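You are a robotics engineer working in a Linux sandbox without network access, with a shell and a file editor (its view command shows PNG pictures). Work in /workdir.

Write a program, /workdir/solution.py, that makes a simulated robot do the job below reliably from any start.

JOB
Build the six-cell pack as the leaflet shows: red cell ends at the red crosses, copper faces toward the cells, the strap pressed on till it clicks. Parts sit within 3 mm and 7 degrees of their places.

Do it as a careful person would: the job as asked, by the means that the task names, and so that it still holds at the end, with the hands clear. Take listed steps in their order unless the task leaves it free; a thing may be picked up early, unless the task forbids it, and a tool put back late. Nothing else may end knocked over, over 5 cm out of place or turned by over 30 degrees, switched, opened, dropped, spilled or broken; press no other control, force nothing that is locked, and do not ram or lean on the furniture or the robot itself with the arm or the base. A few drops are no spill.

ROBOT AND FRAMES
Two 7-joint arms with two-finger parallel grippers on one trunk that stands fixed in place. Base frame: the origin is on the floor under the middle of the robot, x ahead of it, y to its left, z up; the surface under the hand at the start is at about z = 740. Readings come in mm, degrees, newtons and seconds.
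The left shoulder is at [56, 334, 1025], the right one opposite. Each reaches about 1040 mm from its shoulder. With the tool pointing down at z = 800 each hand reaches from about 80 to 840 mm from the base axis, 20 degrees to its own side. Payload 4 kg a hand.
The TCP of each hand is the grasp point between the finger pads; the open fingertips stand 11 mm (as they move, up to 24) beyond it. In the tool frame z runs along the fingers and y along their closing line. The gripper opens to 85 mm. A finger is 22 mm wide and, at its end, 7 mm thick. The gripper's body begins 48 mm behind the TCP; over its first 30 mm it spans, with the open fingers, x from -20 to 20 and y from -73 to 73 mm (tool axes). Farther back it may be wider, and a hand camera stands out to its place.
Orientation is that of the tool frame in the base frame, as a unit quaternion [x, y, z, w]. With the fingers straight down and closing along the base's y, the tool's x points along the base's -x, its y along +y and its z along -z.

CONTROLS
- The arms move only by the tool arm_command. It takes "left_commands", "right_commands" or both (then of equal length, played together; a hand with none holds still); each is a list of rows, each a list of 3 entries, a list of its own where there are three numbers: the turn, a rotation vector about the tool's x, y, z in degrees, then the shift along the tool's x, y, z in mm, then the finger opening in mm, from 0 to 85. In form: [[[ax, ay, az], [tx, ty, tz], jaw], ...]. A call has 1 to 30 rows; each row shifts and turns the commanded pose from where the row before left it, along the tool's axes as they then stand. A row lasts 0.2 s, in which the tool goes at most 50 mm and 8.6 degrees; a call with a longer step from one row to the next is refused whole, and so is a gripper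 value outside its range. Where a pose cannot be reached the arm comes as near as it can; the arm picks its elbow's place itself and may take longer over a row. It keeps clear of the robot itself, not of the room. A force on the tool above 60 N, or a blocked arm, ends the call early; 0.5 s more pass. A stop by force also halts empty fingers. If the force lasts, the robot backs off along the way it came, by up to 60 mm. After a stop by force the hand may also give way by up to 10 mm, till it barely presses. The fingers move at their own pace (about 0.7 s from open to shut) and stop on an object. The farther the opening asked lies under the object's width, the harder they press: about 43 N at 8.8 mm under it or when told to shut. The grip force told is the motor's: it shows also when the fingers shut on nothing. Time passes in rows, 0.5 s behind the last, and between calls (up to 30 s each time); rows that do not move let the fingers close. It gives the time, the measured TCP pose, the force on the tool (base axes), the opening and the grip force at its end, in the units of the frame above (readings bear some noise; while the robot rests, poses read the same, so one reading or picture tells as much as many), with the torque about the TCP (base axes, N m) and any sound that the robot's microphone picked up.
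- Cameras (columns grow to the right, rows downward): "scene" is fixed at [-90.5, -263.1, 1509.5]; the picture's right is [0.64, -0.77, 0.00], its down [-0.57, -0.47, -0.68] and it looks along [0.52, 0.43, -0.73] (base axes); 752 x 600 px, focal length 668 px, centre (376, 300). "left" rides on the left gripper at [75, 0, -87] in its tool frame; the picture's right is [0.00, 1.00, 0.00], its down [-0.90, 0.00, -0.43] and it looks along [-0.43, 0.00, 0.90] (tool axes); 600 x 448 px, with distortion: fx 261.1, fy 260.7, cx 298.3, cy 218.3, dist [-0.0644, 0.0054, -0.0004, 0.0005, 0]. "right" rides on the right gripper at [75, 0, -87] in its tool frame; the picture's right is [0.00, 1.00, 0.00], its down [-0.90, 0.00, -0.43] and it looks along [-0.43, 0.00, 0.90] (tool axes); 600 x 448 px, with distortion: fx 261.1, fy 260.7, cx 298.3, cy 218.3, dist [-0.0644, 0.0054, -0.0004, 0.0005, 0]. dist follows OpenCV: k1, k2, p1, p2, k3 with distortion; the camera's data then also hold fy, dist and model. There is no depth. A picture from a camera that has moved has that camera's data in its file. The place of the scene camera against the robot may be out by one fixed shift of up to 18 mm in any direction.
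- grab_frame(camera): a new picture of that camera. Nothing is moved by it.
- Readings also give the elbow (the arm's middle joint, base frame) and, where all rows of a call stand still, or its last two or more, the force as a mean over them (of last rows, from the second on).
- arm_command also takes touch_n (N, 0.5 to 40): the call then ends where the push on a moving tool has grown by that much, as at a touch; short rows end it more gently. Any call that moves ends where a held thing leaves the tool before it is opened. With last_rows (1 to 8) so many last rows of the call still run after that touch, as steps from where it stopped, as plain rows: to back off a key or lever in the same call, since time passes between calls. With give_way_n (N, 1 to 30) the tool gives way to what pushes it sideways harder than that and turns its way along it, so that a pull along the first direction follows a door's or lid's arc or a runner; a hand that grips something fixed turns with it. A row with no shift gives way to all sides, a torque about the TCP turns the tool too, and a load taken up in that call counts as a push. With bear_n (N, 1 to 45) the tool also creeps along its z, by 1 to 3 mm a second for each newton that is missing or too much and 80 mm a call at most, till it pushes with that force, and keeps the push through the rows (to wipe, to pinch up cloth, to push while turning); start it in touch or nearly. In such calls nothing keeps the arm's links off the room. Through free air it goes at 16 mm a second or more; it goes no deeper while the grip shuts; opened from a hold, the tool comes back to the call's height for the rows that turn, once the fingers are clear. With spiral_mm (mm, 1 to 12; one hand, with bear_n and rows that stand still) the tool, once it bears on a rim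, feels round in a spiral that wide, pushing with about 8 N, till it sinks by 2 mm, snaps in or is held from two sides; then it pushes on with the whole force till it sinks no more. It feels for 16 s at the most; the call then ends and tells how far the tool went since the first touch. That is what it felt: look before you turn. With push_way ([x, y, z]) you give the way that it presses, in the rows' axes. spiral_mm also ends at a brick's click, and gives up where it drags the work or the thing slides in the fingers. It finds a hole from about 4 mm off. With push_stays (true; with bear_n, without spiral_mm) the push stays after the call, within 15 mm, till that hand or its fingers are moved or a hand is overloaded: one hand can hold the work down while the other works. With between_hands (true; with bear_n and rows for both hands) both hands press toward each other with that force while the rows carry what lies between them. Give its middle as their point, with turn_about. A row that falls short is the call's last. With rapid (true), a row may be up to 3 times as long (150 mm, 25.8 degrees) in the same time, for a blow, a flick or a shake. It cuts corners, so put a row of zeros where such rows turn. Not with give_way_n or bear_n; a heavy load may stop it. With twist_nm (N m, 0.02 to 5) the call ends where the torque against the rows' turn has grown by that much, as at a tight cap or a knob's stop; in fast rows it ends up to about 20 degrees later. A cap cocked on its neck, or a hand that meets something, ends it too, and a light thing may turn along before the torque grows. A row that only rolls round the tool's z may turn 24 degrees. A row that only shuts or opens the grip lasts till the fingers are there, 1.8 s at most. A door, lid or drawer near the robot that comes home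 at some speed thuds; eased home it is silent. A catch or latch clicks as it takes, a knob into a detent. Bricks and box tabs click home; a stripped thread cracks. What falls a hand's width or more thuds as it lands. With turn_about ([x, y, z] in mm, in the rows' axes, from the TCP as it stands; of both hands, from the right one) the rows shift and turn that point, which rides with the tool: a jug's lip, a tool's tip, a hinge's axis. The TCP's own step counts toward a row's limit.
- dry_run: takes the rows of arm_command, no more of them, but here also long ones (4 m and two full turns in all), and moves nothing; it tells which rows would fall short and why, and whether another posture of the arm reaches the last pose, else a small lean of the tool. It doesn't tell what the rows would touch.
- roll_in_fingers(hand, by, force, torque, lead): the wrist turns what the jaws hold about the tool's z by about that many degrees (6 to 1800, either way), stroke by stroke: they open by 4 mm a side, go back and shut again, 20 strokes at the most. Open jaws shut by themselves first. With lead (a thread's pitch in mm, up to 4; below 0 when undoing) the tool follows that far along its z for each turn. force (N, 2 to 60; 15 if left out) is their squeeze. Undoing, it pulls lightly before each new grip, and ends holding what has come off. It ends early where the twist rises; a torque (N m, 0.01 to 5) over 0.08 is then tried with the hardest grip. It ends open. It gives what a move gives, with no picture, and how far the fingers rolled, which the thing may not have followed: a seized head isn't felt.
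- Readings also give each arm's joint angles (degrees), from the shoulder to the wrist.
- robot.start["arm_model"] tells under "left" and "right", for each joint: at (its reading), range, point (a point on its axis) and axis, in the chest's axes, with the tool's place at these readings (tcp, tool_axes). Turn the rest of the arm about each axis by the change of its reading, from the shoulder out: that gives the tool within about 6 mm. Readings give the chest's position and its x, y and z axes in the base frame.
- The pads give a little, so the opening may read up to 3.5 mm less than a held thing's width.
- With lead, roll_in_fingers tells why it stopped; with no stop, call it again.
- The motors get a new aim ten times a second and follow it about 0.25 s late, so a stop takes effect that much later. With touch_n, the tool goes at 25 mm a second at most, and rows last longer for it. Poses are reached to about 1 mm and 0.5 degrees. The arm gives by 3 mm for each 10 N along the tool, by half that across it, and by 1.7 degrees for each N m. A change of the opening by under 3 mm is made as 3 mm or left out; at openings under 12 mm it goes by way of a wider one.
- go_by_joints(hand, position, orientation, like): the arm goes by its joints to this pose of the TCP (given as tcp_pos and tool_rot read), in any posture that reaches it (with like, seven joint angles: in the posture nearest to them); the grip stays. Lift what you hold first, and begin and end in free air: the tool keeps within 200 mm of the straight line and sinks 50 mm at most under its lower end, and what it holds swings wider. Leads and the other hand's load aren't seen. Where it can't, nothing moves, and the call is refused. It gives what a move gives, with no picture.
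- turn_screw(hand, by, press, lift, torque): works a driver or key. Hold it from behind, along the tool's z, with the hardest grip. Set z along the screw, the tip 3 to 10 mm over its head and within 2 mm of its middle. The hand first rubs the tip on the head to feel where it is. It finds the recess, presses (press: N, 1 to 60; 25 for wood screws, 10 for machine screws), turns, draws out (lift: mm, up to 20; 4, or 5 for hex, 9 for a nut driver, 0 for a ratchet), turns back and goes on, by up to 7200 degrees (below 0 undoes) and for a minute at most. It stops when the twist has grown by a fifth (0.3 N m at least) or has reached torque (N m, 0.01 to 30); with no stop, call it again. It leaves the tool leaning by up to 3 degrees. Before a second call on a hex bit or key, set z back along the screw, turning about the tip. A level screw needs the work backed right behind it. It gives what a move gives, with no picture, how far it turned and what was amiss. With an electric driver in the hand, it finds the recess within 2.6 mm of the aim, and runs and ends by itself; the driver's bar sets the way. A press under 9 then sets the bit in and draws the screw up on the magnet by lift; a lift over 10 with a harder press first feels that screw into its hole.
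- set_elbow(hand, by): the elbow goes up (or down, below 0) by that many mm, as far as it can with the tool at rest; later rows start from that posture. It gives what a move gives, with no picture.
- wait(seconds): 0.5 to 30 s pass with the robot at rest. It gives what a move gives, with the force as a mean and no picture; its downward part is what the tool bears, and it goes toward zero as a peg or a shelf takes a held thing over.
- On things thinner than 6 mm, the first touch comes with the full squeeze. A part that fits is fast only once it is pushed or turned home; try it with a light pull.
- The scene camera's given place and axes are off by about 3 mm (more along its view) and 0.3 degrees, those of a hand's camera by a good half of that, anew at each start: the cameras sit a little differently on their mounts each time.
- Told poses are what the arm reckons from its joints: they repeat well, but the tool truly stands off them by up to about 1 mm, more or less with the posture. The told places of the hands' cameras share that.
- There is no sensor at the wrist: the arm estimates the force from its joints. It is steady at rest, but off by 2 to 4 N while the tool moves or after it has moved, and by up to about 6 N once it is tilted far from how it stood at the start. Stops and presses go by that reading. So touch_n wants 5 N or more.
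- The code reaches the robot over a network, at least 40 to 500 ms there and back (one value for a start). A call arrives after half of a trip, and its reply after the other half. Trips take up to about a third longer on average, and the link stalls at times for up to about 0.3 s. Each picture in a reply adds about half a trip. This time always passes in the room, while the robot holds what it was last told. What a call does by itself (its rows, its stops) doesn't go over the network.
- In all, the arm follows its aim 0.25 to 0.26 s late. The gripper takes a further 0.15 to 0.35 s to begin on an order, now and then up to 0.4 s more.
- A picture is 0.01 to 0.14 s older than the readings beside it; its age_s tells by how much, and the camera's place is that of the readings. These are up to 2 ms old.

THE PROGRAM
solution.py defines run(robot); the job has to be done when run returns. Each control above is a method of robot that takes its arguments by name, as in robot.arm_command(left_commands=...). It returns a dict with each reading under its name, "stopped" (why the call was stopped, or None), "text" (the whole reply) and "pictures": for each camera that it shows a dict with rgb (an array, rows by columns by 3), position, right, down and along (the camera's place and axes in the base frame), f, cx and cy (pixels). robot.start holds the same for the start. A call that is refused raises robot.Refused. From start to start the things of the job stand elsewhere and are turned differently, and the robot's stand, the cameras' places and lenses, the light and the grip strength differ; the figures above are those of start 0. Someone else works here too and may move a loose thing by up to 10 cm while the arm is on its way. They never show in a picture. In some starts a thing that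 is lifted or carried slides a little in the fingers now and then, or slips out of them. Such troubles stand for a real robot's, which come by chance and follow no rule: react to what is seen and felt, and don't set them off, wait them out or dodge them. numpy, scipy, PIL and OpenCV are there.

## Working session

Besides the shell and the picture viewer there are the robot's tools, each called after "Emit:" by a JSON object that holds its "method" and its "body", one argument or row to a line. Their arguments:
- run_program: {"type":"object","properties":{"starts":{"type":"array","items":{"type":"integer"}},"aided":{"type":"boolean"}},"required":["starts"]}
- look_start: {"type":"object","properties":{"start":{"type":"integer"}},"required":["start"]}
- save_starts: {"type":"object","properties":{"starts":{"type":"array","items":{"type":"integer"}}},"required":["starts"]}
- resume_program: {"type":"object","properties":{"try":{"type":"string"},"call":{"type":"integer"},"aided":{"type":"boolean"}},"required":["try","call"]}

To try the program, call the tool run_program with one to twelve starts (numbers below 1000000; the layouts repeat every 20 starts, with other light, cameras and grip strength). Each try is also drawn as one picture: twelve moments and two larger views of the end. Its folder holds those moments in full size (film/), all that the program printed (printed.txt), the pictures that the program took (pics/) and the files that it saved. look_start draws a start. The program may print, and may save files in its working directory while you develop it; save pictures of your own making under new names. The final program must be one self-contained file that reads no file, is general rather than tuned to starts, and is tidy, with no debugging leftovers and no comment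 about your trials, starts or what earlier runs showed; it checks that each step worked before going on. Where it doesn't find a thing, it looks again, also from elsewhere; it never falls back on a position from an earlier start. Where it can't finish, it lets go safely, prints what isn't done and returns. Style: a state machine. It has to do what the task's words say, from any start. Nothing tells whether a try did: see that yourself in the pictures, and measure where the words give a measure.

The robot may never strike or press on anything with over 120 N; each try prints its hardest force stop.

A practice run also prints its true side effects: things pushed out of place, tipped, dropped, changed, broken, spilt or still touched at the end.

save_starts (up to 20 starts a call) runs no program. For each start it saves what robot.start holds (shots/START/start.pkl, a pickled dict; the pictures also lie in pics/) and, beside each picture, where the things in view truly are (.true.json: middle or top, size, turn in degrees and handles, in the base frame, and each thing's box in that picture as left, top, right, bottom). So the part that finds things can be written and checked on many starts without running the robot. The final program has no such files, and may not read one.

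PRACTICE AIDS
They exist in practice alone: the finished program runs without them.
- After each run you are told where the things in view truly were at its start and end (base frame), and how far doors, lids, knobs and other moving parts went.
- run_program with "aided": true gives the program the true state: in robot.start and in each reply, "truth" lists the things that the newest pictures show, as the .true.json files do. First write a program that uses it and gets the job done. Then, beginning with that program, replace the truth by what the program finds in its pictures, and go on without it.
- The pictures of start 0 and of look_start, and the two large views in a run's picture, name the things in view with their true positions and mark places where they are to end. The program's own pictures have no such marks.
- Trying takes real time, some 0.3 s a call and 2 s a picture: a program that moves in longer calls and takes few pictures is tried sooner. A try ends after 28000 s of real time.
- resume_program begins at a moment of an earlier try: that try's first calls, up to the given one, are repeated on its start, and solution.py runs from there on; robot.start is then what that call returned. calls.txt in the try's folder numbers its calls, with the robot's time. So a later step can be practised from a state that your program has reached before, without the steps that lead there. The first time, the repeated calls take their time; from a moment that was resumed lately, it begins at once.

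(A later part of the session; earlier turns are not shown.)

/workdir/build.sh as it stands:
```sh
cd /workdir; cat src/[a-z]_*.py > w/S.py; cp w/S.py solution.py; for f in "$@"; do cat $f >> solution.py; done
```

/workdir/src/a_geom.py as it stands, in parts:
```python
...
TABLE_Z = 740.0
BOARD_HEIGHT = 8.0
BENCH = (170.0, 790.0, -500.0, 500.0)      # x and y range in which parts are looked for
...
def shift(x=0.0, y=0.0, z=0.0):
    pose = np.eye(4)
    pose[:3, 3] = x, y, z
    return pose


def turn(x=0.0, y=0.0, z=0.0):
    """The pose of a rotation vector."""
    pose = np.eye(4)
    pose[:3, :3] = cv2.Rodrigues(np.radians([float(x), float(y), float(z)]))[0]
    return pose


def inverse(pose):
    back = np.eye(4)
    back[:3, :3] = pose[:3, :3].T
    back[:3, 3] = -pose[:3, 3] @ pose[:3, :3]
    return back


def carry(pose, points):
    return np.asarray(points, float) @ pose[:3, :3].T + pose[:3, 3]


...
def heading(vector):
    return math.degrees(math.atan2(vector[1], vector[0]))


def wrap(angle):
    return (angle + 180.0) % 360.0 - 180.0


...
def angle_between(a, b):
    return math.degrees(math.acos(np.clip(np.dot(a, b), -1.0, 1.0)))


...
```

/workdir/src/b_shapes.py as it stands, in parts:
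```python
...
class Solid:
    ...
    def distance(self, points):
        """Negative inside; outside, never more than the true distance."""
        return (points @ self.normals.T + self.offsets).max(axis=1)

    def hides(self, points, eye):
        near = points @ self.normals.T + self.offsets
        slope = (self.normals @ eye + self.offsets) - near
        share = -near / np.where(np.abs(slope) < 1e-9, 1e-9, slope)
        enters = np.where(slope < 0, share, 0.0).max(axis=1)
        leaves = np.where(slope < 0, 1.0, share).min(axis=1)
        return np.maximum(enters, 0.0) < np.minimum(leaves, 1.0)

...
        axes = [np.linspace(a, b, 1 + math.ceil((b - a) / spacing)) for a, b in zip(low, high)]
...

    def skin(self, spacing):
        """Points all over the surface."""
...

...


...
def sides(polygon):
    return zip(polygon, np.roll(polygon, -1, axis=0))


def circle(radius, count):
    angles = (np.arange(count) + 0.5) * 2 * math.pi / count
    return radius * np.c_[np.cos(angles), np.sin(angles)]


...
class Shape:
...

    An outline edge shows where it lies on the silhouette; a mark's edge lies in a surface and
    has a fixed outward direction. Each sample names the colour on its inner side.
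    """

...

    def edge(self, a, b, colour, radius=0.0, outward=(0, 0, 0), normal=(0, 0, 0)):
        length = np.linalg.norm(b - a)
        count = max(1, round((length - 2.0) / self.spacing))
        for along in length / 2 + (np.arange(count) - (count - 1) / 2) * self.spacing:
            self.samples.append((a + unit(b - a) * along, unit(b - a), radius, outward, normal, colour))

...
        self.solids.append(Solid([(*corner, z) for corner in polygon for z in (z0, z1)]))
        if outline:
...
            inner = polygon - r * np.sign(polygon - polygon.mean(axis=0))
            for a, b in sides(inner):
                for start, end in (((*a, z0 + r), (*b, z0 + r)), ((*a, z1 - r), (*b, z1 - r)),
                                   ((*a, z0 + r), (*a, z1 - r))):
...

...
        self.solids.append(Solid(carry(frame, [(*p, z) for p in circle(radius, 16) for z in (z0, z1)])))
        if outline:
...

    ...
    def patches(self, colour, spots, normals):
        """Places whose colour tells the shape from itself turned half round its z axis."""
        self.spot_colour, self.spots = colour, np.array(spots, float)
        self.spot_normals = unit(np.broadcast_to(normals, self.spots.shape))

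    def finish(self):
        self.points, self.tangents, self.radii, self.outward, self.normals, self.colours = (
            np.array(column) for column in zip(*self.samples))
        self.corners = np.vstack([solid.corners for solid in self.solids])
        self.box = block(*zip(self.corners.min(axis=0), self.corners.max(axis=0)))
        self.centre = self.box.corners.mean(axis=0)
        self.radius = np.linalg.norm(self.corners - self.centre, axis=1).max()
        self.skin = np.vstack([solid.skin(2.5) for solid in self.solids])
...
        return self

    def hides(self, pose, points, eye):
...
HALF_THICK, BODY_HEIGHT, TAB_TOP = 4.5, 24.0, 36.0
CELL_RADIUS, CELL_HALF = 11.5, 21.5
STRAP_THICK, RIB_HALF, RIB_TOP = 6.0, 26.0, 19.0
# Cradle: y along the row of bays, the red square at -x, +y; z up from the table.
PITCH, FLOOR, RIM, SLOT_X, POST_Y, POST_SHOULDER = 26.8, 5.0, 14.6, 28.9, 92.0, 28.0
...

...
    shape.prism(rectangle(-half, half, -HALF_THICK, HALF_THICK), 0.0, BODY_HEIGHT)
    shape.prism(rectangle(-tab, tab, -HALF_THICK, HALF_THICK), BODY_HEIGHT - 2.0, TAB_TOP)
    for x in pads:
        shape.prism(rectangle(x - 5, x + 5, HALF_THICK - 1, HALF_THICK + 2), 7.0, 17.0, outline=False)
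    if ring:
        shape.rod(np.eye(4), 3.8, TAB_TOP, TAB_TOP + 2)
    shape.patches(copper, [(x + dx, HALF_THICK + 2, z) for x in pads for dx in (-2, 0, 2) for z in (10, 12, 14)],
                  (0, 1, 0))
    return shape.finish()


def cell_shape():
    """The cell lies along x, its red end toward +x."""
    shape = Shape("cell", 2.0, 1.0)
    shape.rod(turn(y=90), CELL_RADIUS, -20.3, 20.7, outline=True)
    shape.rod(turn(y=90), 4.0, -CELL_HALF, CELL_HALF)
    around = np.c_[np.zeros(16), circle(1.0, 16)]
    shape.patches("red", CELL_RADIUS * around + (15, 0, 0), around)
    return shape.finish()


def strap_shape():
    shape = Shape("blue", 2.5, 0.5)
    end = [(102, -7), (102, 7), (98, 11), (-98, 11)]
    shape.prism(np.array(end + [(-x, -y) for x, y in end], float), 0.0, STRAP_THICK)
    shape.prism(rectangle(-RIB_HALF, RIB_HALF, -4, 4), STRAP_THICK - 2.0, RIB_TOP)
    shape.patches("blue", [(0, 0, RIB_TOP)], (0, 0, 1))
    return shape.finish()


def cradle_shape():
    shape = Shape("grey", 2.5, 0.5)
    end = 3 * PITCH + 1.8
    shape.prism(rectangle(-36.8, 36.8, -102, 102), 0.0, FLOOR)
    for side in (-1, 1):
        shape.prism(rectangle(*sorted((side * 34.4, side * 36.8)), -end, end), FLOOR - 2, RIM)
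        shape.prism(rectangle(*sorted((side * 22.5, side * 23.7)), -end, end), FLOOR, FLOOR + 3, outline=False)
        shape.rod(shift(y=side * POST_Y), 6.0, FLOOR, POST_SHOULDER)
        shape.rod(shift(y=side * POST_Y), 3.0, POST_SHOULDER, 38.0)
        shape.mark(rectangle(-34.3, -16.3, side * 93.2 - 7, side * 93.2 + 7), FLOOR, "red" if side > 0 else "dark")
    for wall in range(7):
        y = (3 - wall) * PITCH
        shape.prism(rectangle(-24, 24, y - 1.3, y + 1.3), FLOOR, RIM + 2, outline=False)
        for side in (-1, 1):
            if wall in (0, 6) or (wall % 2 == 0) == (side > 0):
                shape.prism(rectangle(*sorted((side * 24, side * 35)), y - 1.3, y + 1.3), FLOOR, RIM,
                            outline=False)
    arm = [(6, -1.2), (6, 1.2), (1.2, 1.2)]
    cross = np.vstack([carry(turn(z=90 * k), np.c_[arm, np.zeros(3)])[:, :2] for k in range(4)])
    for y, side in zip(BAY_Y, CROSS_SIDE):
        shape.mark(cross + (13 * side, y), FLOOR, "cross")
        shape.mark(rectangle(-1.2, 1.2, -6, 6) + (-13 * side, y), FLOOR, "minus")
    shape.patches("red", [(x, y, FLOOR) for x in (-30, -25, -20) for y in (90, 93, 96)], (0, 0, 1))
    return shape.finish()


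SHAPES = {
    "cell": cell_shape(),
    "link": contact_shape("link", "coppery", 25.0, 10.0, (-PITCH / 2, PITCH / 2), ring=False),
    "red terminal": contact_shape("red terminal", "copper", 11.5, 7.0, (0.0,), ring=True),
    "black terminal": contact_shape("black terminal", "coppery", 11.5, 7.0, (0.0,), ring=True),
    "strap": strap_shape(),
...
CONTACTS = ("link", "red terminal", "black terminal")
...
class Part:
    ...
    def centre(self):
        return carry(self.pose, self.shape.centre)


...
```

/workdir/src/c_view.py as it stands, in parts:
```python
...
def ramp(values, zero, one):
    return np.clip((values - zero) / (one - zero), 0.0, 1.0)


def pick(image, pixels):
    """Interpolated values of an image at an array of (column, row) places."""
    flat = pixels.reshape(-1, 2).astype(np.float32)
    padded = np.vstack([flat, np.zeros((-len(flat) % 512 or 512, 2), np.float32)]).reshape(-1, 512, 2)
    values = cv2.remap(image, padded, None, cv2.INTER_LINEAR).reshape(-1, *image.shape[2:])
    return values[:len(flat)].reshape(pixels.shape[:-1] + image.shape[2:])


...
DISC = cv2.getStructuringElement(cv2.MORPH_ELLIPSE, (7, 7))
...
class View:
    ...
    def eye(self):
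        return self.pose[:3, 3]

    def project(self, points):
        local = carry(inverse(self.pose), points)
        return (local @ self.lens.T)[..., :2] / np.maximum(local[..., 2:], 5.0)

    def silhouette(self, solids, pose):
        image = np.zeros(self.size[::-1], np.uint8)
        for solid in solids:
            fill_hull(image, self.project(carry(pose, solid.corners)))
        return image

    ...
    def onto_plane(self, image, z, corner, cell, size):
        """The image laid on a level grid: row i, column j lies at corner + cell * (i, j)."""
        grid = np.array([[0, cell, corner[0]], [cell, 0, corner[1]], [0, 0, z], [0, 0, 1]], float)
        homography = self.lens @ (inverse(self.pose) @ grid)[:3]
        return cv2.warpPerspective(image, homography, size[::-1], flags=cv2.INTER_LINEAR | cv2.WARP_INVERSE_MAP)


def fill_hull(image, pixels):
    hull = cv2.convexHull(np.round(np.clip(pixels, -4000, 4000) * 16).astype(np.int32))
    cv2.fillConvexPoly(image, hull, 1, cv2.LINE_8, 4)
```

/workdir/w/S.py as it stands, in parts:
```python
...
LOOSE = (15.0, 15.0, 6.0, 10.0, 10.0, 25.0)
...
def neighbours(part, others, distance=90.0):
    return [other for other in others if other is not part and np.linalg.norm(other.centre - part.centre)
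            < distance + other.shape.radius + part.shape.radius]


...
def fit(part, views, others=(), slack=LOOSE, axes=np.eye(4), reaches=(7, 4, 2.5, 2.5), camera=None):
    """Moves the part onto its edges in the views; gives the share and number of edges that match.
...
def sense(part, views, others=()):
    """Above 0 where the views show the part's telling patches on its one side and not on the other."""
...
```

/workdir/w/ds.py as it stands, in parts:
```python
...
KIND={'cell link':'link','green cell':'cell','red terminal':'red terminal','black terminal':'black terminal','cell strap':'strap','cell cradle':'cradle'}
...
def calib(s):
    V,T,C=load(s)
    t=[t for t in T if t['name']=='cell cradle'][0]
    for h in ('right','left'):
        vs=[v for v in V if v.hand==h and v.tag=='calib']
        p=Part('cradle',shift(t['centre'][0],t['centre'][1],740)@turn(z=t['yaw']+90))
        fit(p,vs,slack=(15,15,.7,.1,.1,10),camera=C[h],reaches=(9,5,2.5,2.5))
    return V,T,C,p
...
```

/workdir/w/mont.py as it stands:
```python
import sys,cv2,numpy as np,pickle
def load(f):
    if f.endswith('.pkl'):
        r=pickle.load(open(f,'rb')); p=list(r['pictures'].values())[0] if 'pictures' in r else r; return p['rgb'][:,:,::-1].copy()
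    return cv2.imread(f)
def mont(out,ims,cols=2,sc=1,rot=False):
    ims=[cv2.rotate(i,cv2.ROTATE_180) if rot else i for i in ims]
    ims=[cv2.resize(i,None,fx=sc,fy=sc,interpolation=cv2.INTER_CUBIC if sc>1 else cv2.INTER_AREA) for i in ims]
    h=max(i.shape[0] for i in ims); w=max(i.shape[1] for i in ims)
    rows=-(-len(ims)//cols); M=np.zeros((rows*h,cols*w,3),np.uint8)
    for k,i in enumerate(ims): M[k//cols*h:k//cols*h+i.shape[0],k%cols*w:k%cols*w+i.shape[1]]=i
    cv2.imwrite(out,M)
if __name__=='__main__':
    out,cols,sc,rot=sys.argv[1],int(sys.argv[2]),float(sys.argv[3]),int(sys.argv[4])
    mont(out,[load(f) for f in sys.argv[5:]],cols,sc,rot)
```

```bash
cd /workdir && python - <<'E'
s=open('/workdir/src/b_shapes.py').read()
s=s.replace('''    ROUNDING = 0.5

    def __init__(self, colour, spacing=2.0):
        self.colour, self.spacing = colour, spacing
''','''    def __init__(self, colour, spacing, rounding):
        self.colour, self.spacing, self.rounding = colour, spacing, rounding
''')
s=s.replace('''    def prism(self, polygon, z0, z1, colour=None, outline=True):''','''    def prism(self, polygon, z0, z1, outline=True):''')
s=s.replace('''            colour, r = colour or self.colour, self.ROUNDING
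''','''            r = self.rounding
''').replace("self.edge(np.array(start), np.array(end), colour, r)","self.edge(np.array(start), np.array(end), self.colour, r)")
s=s.replace('''    def rod(self, frame, radius, z0, z1, colour=None, rounding=1.0):
        """A cylinder about the frame's z axis; it has an outline if it has a colour."""''','''    def rod(self, frame, radius, z0, z1, outline=False):
        """A cylinder about the frame's z axis."""''')
s=s.replace('''        if colour:
            self.edge(*carry(frame, [(0, 0, z0), (0, 0, z1)]), colour, radius)
            for z in (z0 + rounding, z1 - rounding):
                for a, b in sides(carry(frame, [(*p, z) for p in circle(radius - 0.8 * rounding, 20)])):
                    self.edge(a, b, colour, rounding)
''','''        if outline:
            r = self.rounding
            self.edge(*carry(frame, [(0, 0, z0), (0, 0, z1)]), self.colour, radius)
            for z in (z0 + r, z1 - r):
                for a, b in sides(carry(frame, [(*p, z) for p in circle(radius - 0.8 * r, 20)])):
                    self.edge(a, b, self.colour, r)
''')
s=s.replace('shape = Shape(colour)','shape = Shape(colour, 2.0, 1.0)').replace('Shape("cell")','Shape("cell", 2.0, 1.0)').replace('Shape("blue", spacing=2.5)','Shape("blue", 2.5, 0.5)').replace('Shape("grey", spacing=2.5)','Shape("grey", 2.5, 0.5)')
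s=s.replace('-20.7, 20.7, "cell")','-20.3, 20.7, outline=True)')
s=s.replace('STRAP_THICK, RIB_HALF, RIB_TOP = 5.0','STRAP_THICK, RIB_HALF, RIB_TOP = 6.0').replace('[(102, -6), (102, 6), (97, 11), (-97, 11)]','[(102, -7), (102, 7), (98, 11), (-98, 11)]')
s=s.replace('def contact_shape(colour, half, tab, pads, ring):','def contact_shape(colour, copper, half, tab, pads, ring):').replace('shape.patches("coppery",','shape.patches(copper,')
s=s.replace('contact_shape("link",','contact_shape("link", "coppery",').replace('contact_shape("red terminal",','contact_shape("red terminal", "copper",').replace('contact_shape("black terminal",','contact_shape("black terminal", "coppery",')
open('/workdir/src/b_shapes.py','w').write(s)
E
cat > src/e_find.py <<'E'
# ---------------------------------------------------------------- finding parts

GRID = 2.0
UPRIGHT, LYING = np.eye(4), turn(x=90) @ shift(y=HALF_THICK)
ON_BOARD, ON_CELLS = shift(z=BOARD_HEIGHT), shift(z=FLOOR + 2 * CELL_RADIUS)
CONTACT_RESTS = [UPRIGHT, ON_BOARD, shift(z=HALF_THICK) @ turn(x=90), shift(z=HALF_THICK) @ ON_BOARD @ turn(x=90),
                 shift(z=HALF_THICK) @ ON_CELLS @ turn(x=90)]
RESTS = {
    "cell": [shift(z=CELL_RADIUS), shift(z=CELL_RADIUS) @ ON_BOARD, shift(z=CELL_RADIUS + RIM + 2)],
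    "strap": [UPRIGHT, ON_BOARD, ON_CELLS],
    "cradle": [UPRIGHT],
    **{kind: CONTACT_RESTS for kind in CONTACTS},
}
SLACKS = {"cradle": (15.0, 15.0, 0.5, 0.1, 0.1, 10.0), "strap": (15.0, 15.0, 4.0, 2.0, 2.0, 10.0)}
SEED_COLOURS = {"black terminal": "black", "red terminal": "red", "link": "link", "cell": "cell",
                "strap": "blue", "cradle": "grey"}


def best_views(views, point, count):
    """The nearest views that show the point, from places that differ."""
    ring = point + np.c_[np.vstack([circle(14.0, 6), (0, 0)]), np.zeros(7)]
    ranked = sorted((np.linalg.norm(view.eye - point) + 400.0 * (1.0 - shown), index)
                    for index, view in enumerate(views)
                    for shown in [pick(view.clear, view.project(ring)).mean()] if shown > 0.55)
    chosen = []
    for _, index in ranked:
        if all(np.linalg.norm(views[index].eye - view.eye) > 40.0 for view in chosen):
            chosen.append(views[index])
    return chosen[:count]


def unexplained(view, known):
    """The mask of the pixels that show neither the hand nor one of the known parts."""
    covered = np.zeros(view.size[::-1], np.uint8)
    for part in known:
        covered |= view.silhouette(part.shape.solids, part.pose)
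    return view.clear * (cv2.dilate(covered, np.ones((3, 3), np.uint8)) == 0)


def seeds(kind, views, valid, area):
    """Places where all views show the kind's colour a little above the table."""
    corner = (area[0], area[2])
    size = (int((area[1] - area[0]) / GRID), int((area[3] - area[2]) / GRID))
    agreed = np.zeros(size, np.float32)
    for z in TABLE_Z + np.array([6.0, 12.0, 19.0, 26.0, 34.0]):
        shown, seen = (sum(view.onto_plane(image, z, corner, GRID, size) for view, image in zip(views, images))
                       for images in ([view.mask(SEED_COLOURS[kind]) * mask for view, mask in zip(views, valid)], valid))
        agreed = np.maximum(agreed, cv2.blur(shown / (seen + 0.25), (3, 3)))
    labels, count = ndimage.label(agreed > 0.62)
    spacing = min(0.9 * SHAPES[kind].radius, 50.0)
    places = []
    for label, window in enumerate(ndimage.find_objects(labels), 1):
        cells = (np.argwhere(labels[window] == label) + (window[0].start, window[1].start)) * GRID + corner
        if not 0.12 * SHAPES[kind].radius ** 2 / (1 + SHAPES[kind].radius / 60) < len(cells) * GRID ** 2 \
                < 14.0 * SHAPES[kind].radius ** 2:
            continue
        while len(cells):
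            place = cells[np.linalg.norm(cells - cells.mean(axis=0), axis=1).argmin()]
            places.append(place)
            cells = cells[np.linalg.norm(cells - place, axis=1) > 1.3 * SHAPES[kind].radius]
    return places, spacing


def guesses(kind, views, valid, place, leeway):
    """The best pose near the place for each way of resting, by the overlap of the silhouettes."""
    shape = SHAPES[kind]
    cell = GRID * (1.5 if shape.radius > 50 else 0.75)
    half, spare = int(1.5 * shape.radius / cell) + 12, int(leeway / cell)
    z = TABLE_Z + 12.0
    evidence = []
    for view, mask in zip(views, valid):
        signed = (2.0 * view.mask(shape.colour) - 1.0) * mask
        evidence.append(view.onto_plane(signed, z, place - cell * (half + spare), cell, (2 * (half + spare) + 1,) * 2))
    found = []
    for rest in RESTS[kind]:
        symmetric = rest[2, 2] > 0.5
        trials = []
        for yaw in np.arange(0, 180 if symmetric else 360, 5 if shape.radius > 50 else 15):
            pose = shift(*place, TABLE_Z) @ turn(z=yaw) @ rest
            pose = shift(*(place - carry(pose, shape.centre)[:2])) @ pose
            overlap = 0.0
            for view, signed in zip(views, evidence):
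                stamp = np.zeros((2 * half + 1,) * 2, np.uint8)
                for solid in shape.hull:
                    corners = carry(pose, solid.corners) - view.eye
                    shadow = view.eye[:2] + corners[:, :2] * (z - view.eye[2]) / corners[:, 2:]
                    fill_hull(stamp, ((shadow - place) / cell + half)[:, ::-1])
                stamp = 1.7 * stamp - 0.7 * cv2.dilate(stamp, DISC)
                overlap = overlap + cv2.matchTemplate(signed, stamp.astype(np.float32), cv2.TM_CCORR)
            offset = np.array(np.unravel_index(overlap.argmax(), overlap.shape)) - spare
            trials.append((overlap.max(), shift(*(cell * offset)) @ pose))
        found.append(max(trials, key=lambda trial: trial[0]))
    return [Part(kind, pose) for _, pose in sorted(found, key=lambda trial: -trial[0])]


def filling(part, views, others):
    """The share of the part's silhouettes that does not show bare wood or a wrong colour."""
    shown = seen = 0.0
    points = carry(part.pose, part.shape.core)
    for view in views:
        pixels = view.project(points)
        weights = pick(view.clear, pixels)
        for other in neighbours(part, others):
            weights *= ~other.shape.hides(other.pose, points, view.eye)
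        shown += (weights * ramp(pick(view.mask(part.shape.colour), pixels), 0.2, 0.6)).sum()
        seen += weights.sum()
    return shown / max(seen, 1.0)


def settle(part, views, others):
    """Fits the part, turns it the way its patches tell, and gives how well it then matches, 0 to 1."""
    slack = SLACKS.get(part.kind, LOOSE)
    fit(part, views, others, slack)
    if sense(part, views, others) < 0:
        part.pose = part.pose @ turn(z=180)
    share, count = fit(part, views, others, slack, reaches=(4, 2.5))
    lowest = carry(part.pose, part.shape.corners)[:, 2].min() - TABLE_Z
    return share * filling(part, views, others) * ramp(count, 10, 40) * ramp(lowest, -8.0, -4.0)


def find(kind, views, known, area=BENCH, least=0.6):
    """Parts of this kind that the views show besides the known ones, each with its match; best first."""
    valid = {view: unexplained(view, known) for view in views}
    places, leeway = seeds(kind, views, [valid[view] for view in views], area)
    found = []
    for place in places:
        if any(np.linalg.norm(part.centre[:2] - place) < 8.0 for _, part in found):
            continue
        near = best_views(views, np.r_[place, TABLE_Z + 12.0], 4)
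        if len(near) < 2:
            continue
        others = known + [part for _, part in found]
        masks = [valid[view] * (unexplained(view, others[len(known):]) if found else 1.0) for view in near]
        trials = [part for part in guesses(kind, near, masks, place, leeway)[:2] if filling(part, near, others) > 0.55]
        trials = [(settle(part, near, others), part) for part in trials]
        match, part = max(trials, key=lambda trial: trial[0], default=(0.0, None))
        if match > least and not any(overlaps(part, other) for other in others):
            found.append((match, part))
    return sorted(found, key=lambda trial: -trial[0])


def overlaps(part, other):
    points = carry(inverse(other.pose) @ part.pose, part.shape.core)
    return np.mean(np.min([solid.distance(points) for solid in other.shape.solids], axis=0) < 0.0) > 0.25


E
python - <<'E'
s=open('/workdir/src/b_shapes.py').read()
s=s.replace('''        self.skin = np.vstack([solid.skin(2.5) for solid in self.solids])
''','''        self.skin = np.vstack([solid.skin(2.5) for solid in self.solids])
        self.core = np.vstack([solid.core(4.0) for solid in self.hull])
''')
s=s.replace('''    def skin(self, spacing):
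        """Points all over the surface."""
        low, high = self.corners.min(axis=0), self.corners.max(axis=0)
        axes = [np.linspace(a, b, 1 + math.ceil((b - a) / spacing)) for a, b in zip(low, high)]
        grid = np.stack(np.meshgrid(*axes), axis=-1).reshape(-1, 3)
        depth = self.distance(grid)
        return grid[(depth < 0.4) & (depth > -0.6 * spacing)]
''','''    def grid(self, spacing, inset):
        low, high = self.corners.min(axis=0) + inset, self.corners.max(axis=0) - inset
        axes = [np.linspace(a, b, 1 + math.ceil((b - a) / spacing)) for a, b in zip(low, high)]
        return np.stack(np.meshgrid(*axes), axis=-1).reshape(-1, 3)

    def skin(self, spacing):
        """Points all over the surface."""
        points = self.grid(spacing, 0.0)
        depth = self.distance(points)
        return points[(depth < 0.4) & (depth > -0.6 * spacing)]

    def core(self, spacing):
        """Points all through the inside."""
        points = self.grid(spacing, 1.2)
        return points[self.distance(points) < -1.0]
''')
s=s.replace("self.solids, self.samples = [], []","self.solids, self.hull, self.samples = [], [], []")
s=s.replace('''        if outline:
            r = self.rounding
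''','''        if outline:
            self.hull.append(self.solids[-1])
            r = self.rounding
''')
s=s.replace('''    """Solids, and sample points on those edges that can show in a picture.
''','''    """Solids, those of them that make the outline (hull), and samples of the edges that can show.
''')
open('/workdir/src/b_shapes.py','w').write(s)
E
bash build.sh; cd w; cat > t6.py <<'E'
from ds import *
import time,sys
np.set_printoptions(suppress=True,precision=1,linewidth=150)
for s in [int(a) for a in sys.argv[1:]]:
    V,T,C,cr=calib(s); S=[v for v in V if v.tag=='survey']; known=[]
    for kind in ('cell','cradle','strap','link','red terminal','black terminal'):
        t0=time.time(); F=find(kind,S,known,least=.3); dt=time.time()-t0
        tr=[t for t in T if KIND.get(t['name'])==kind]; out=[]; hit=0
        for m,p in F:
            t=min(tr,key=lambda t:np.linalg.norm(p.centre-t['centre'])); d=np.linalg.norm(p.centre-t['centre'])
            if d<12:
                hit+=1; known.append(p); e=wrap(heading(p.pose[:3,0])-t['yaw']-(90 if kind in('cell','cradle') else 0))
                tl=angle_between(p.pose[:3,2],[0,0,1])-(t['tilt'] if kind!='cell' else 0)
                out.append('%.2f'%m+(' d%.1f'%d if d>2.5 else '')+(' y%.0f'%e if abs(e)>4 and not(kind=='strap' and abs(e)>176) else '')+(' t%.0f(%d)'%(tl,t['tilt']) if abs(tl)>4 and kind!='cell' else ''))
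            else: out.append('FALSE %.2f %s'%(m,p.centre))
        print(s,kind,'%.1fs'%dt,'' if hit==len(tr) else 'MISSING',' | '.join(out))
E
python t6.py 6 12 7
```

```text
6 cell 5.2s  0.75 d2.9 | 0.70 d3.0 | 0.69 | 0.65 | 0.63 | 0.61 | FALSE 0.44 [632.  395.9 780. ] | FALSE 0.40 [651.6 404.5 764.5]
6 cradle 10.3s  0.35
6 strap 2.0s  0.72 d2.8
6 link 6.8s  0.90 d3.5 | 0.84 d2.8 | 0.78 d3.3 | 0.61 d3.3 | 0.46 d2.8 | FALSE 0.43 [786.2  11.  772.4]
6 red terminal 4.9s  0.75 d4.0 | FALSE 0.52 [668.6 397.6 777.9] | FALSE 0.47 [490.3 404.6 750.6] | FALSE 0.46 [639.7 398.  773.5] | FALSE 0.40 [755.9 -90.1 787.3] | FALSE 0.40 [487.5 340.2 763. ]
6 black terminal 9.0s  0.65 d4.7 | FALSE 0.46 [415.7 415.  767.5] | FALSE 0.45 [ 743.  -504.2  785.9] | FALSE 0.44 [596.2 466.1 743.2] | FALSE 0.39 [553.1 464.5 745.6] | FALSE 0.39 [ 799.1 -440.   752.3] | FALSE 0.38 [ 789.2 -195.7  764.1] | FALSE 0.31 [536.4 343.8 767.9] | FALSE 0.31 [535.  401.8 766.9]
12 cell 6.1s  0.93 | 0.92 | 0.91 | 0.90 | 0.86 | 0.85 | FALSE 0.33 [ 563.1 -462.5  750.1]
12 cradle 8.9s  0.65 | FALSE 0.33 [721.4 437.9 761.3]
12 strap 3.3s  1.00 | FALSE 0.57 [ 737.1 -248.8  760.2] | FALSE 0.37 [708.2 -99.3 809.3]
12 link 4.2s  0.96 | 0.95 | 0.93 | 0.85 | 0.76 | FALSE 0.32 [ 409.5 -522.   746.7] | FALSE 0.31 [ 472.2 -521.3  744.7]
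12 red terminal 3.8s  0.88 y179 | FALSE 0.54 [586.4 299.1 777. ] | FALSE 0.44 [566.8 483.2 746.4] | FALSE 0.42 [610.1 299.2 776.4] | FALSE 0.38 [441.  299.4 758.4] | FALSE 0.36 [439.2 241.8 756.2] | FALSE 0.33 [368.  313.  742.5]
12 black terminal 3.2s  0.72 | FALSE 0.56 [371.  315.8 762.1] | FALSE 0.36 [484.6 475.3 755.6] | FALSE 0.32 [490.5 303.2 765.1]
7 cell 5.7s  0.96 | 0.95 | 0.92 | 0.92 | 0.88 | 0.87 | FALSE 0.33 [605.3 405.1 764.6] | FALSE 0.32 [623.  401.2 774.8]
7 cradle 9.9s  0.61
7 strap 5.0s  1.00 t7(0) | FALSE 0.39 [790.9 -61.5 749.5]
7 link 7.7s  0.95 | 0.92 | 0.90 | 0.89 | 0.79
7 red terminal 5.4s  0.98 | FALSE 0.55 [611.4 398.8 773.4] | FALSE 0.47 [592.7 397.7 774.6] | FALSE 0.46 [722.6 -34.7 782.8] | FALSE 0.38 [577.5 401.5 772.9] | FALSE 0.36 [443.9 399.  764.5] | FALSE 0.36 [443.8 339.9 765.2]
7 black terminal 8.9s  FALSE 0.85 [539.9 451.9 760.8] | 0.82 | FALSE 0.54 [372.1 419.  761.5] | FALSE 0.51 [ 731.3 -141.4  781.7] | FALSE 0.43 [509.1 467.3 746.9] | FALSE 0.41 [492.5 402.4 767.1] | FALSE 0.38 [551.5 464.5 746.3] | FALSE 0.32 [491.1 343.9 767.4] | FALSE 0.31 [520.  460.6 760.5]
```

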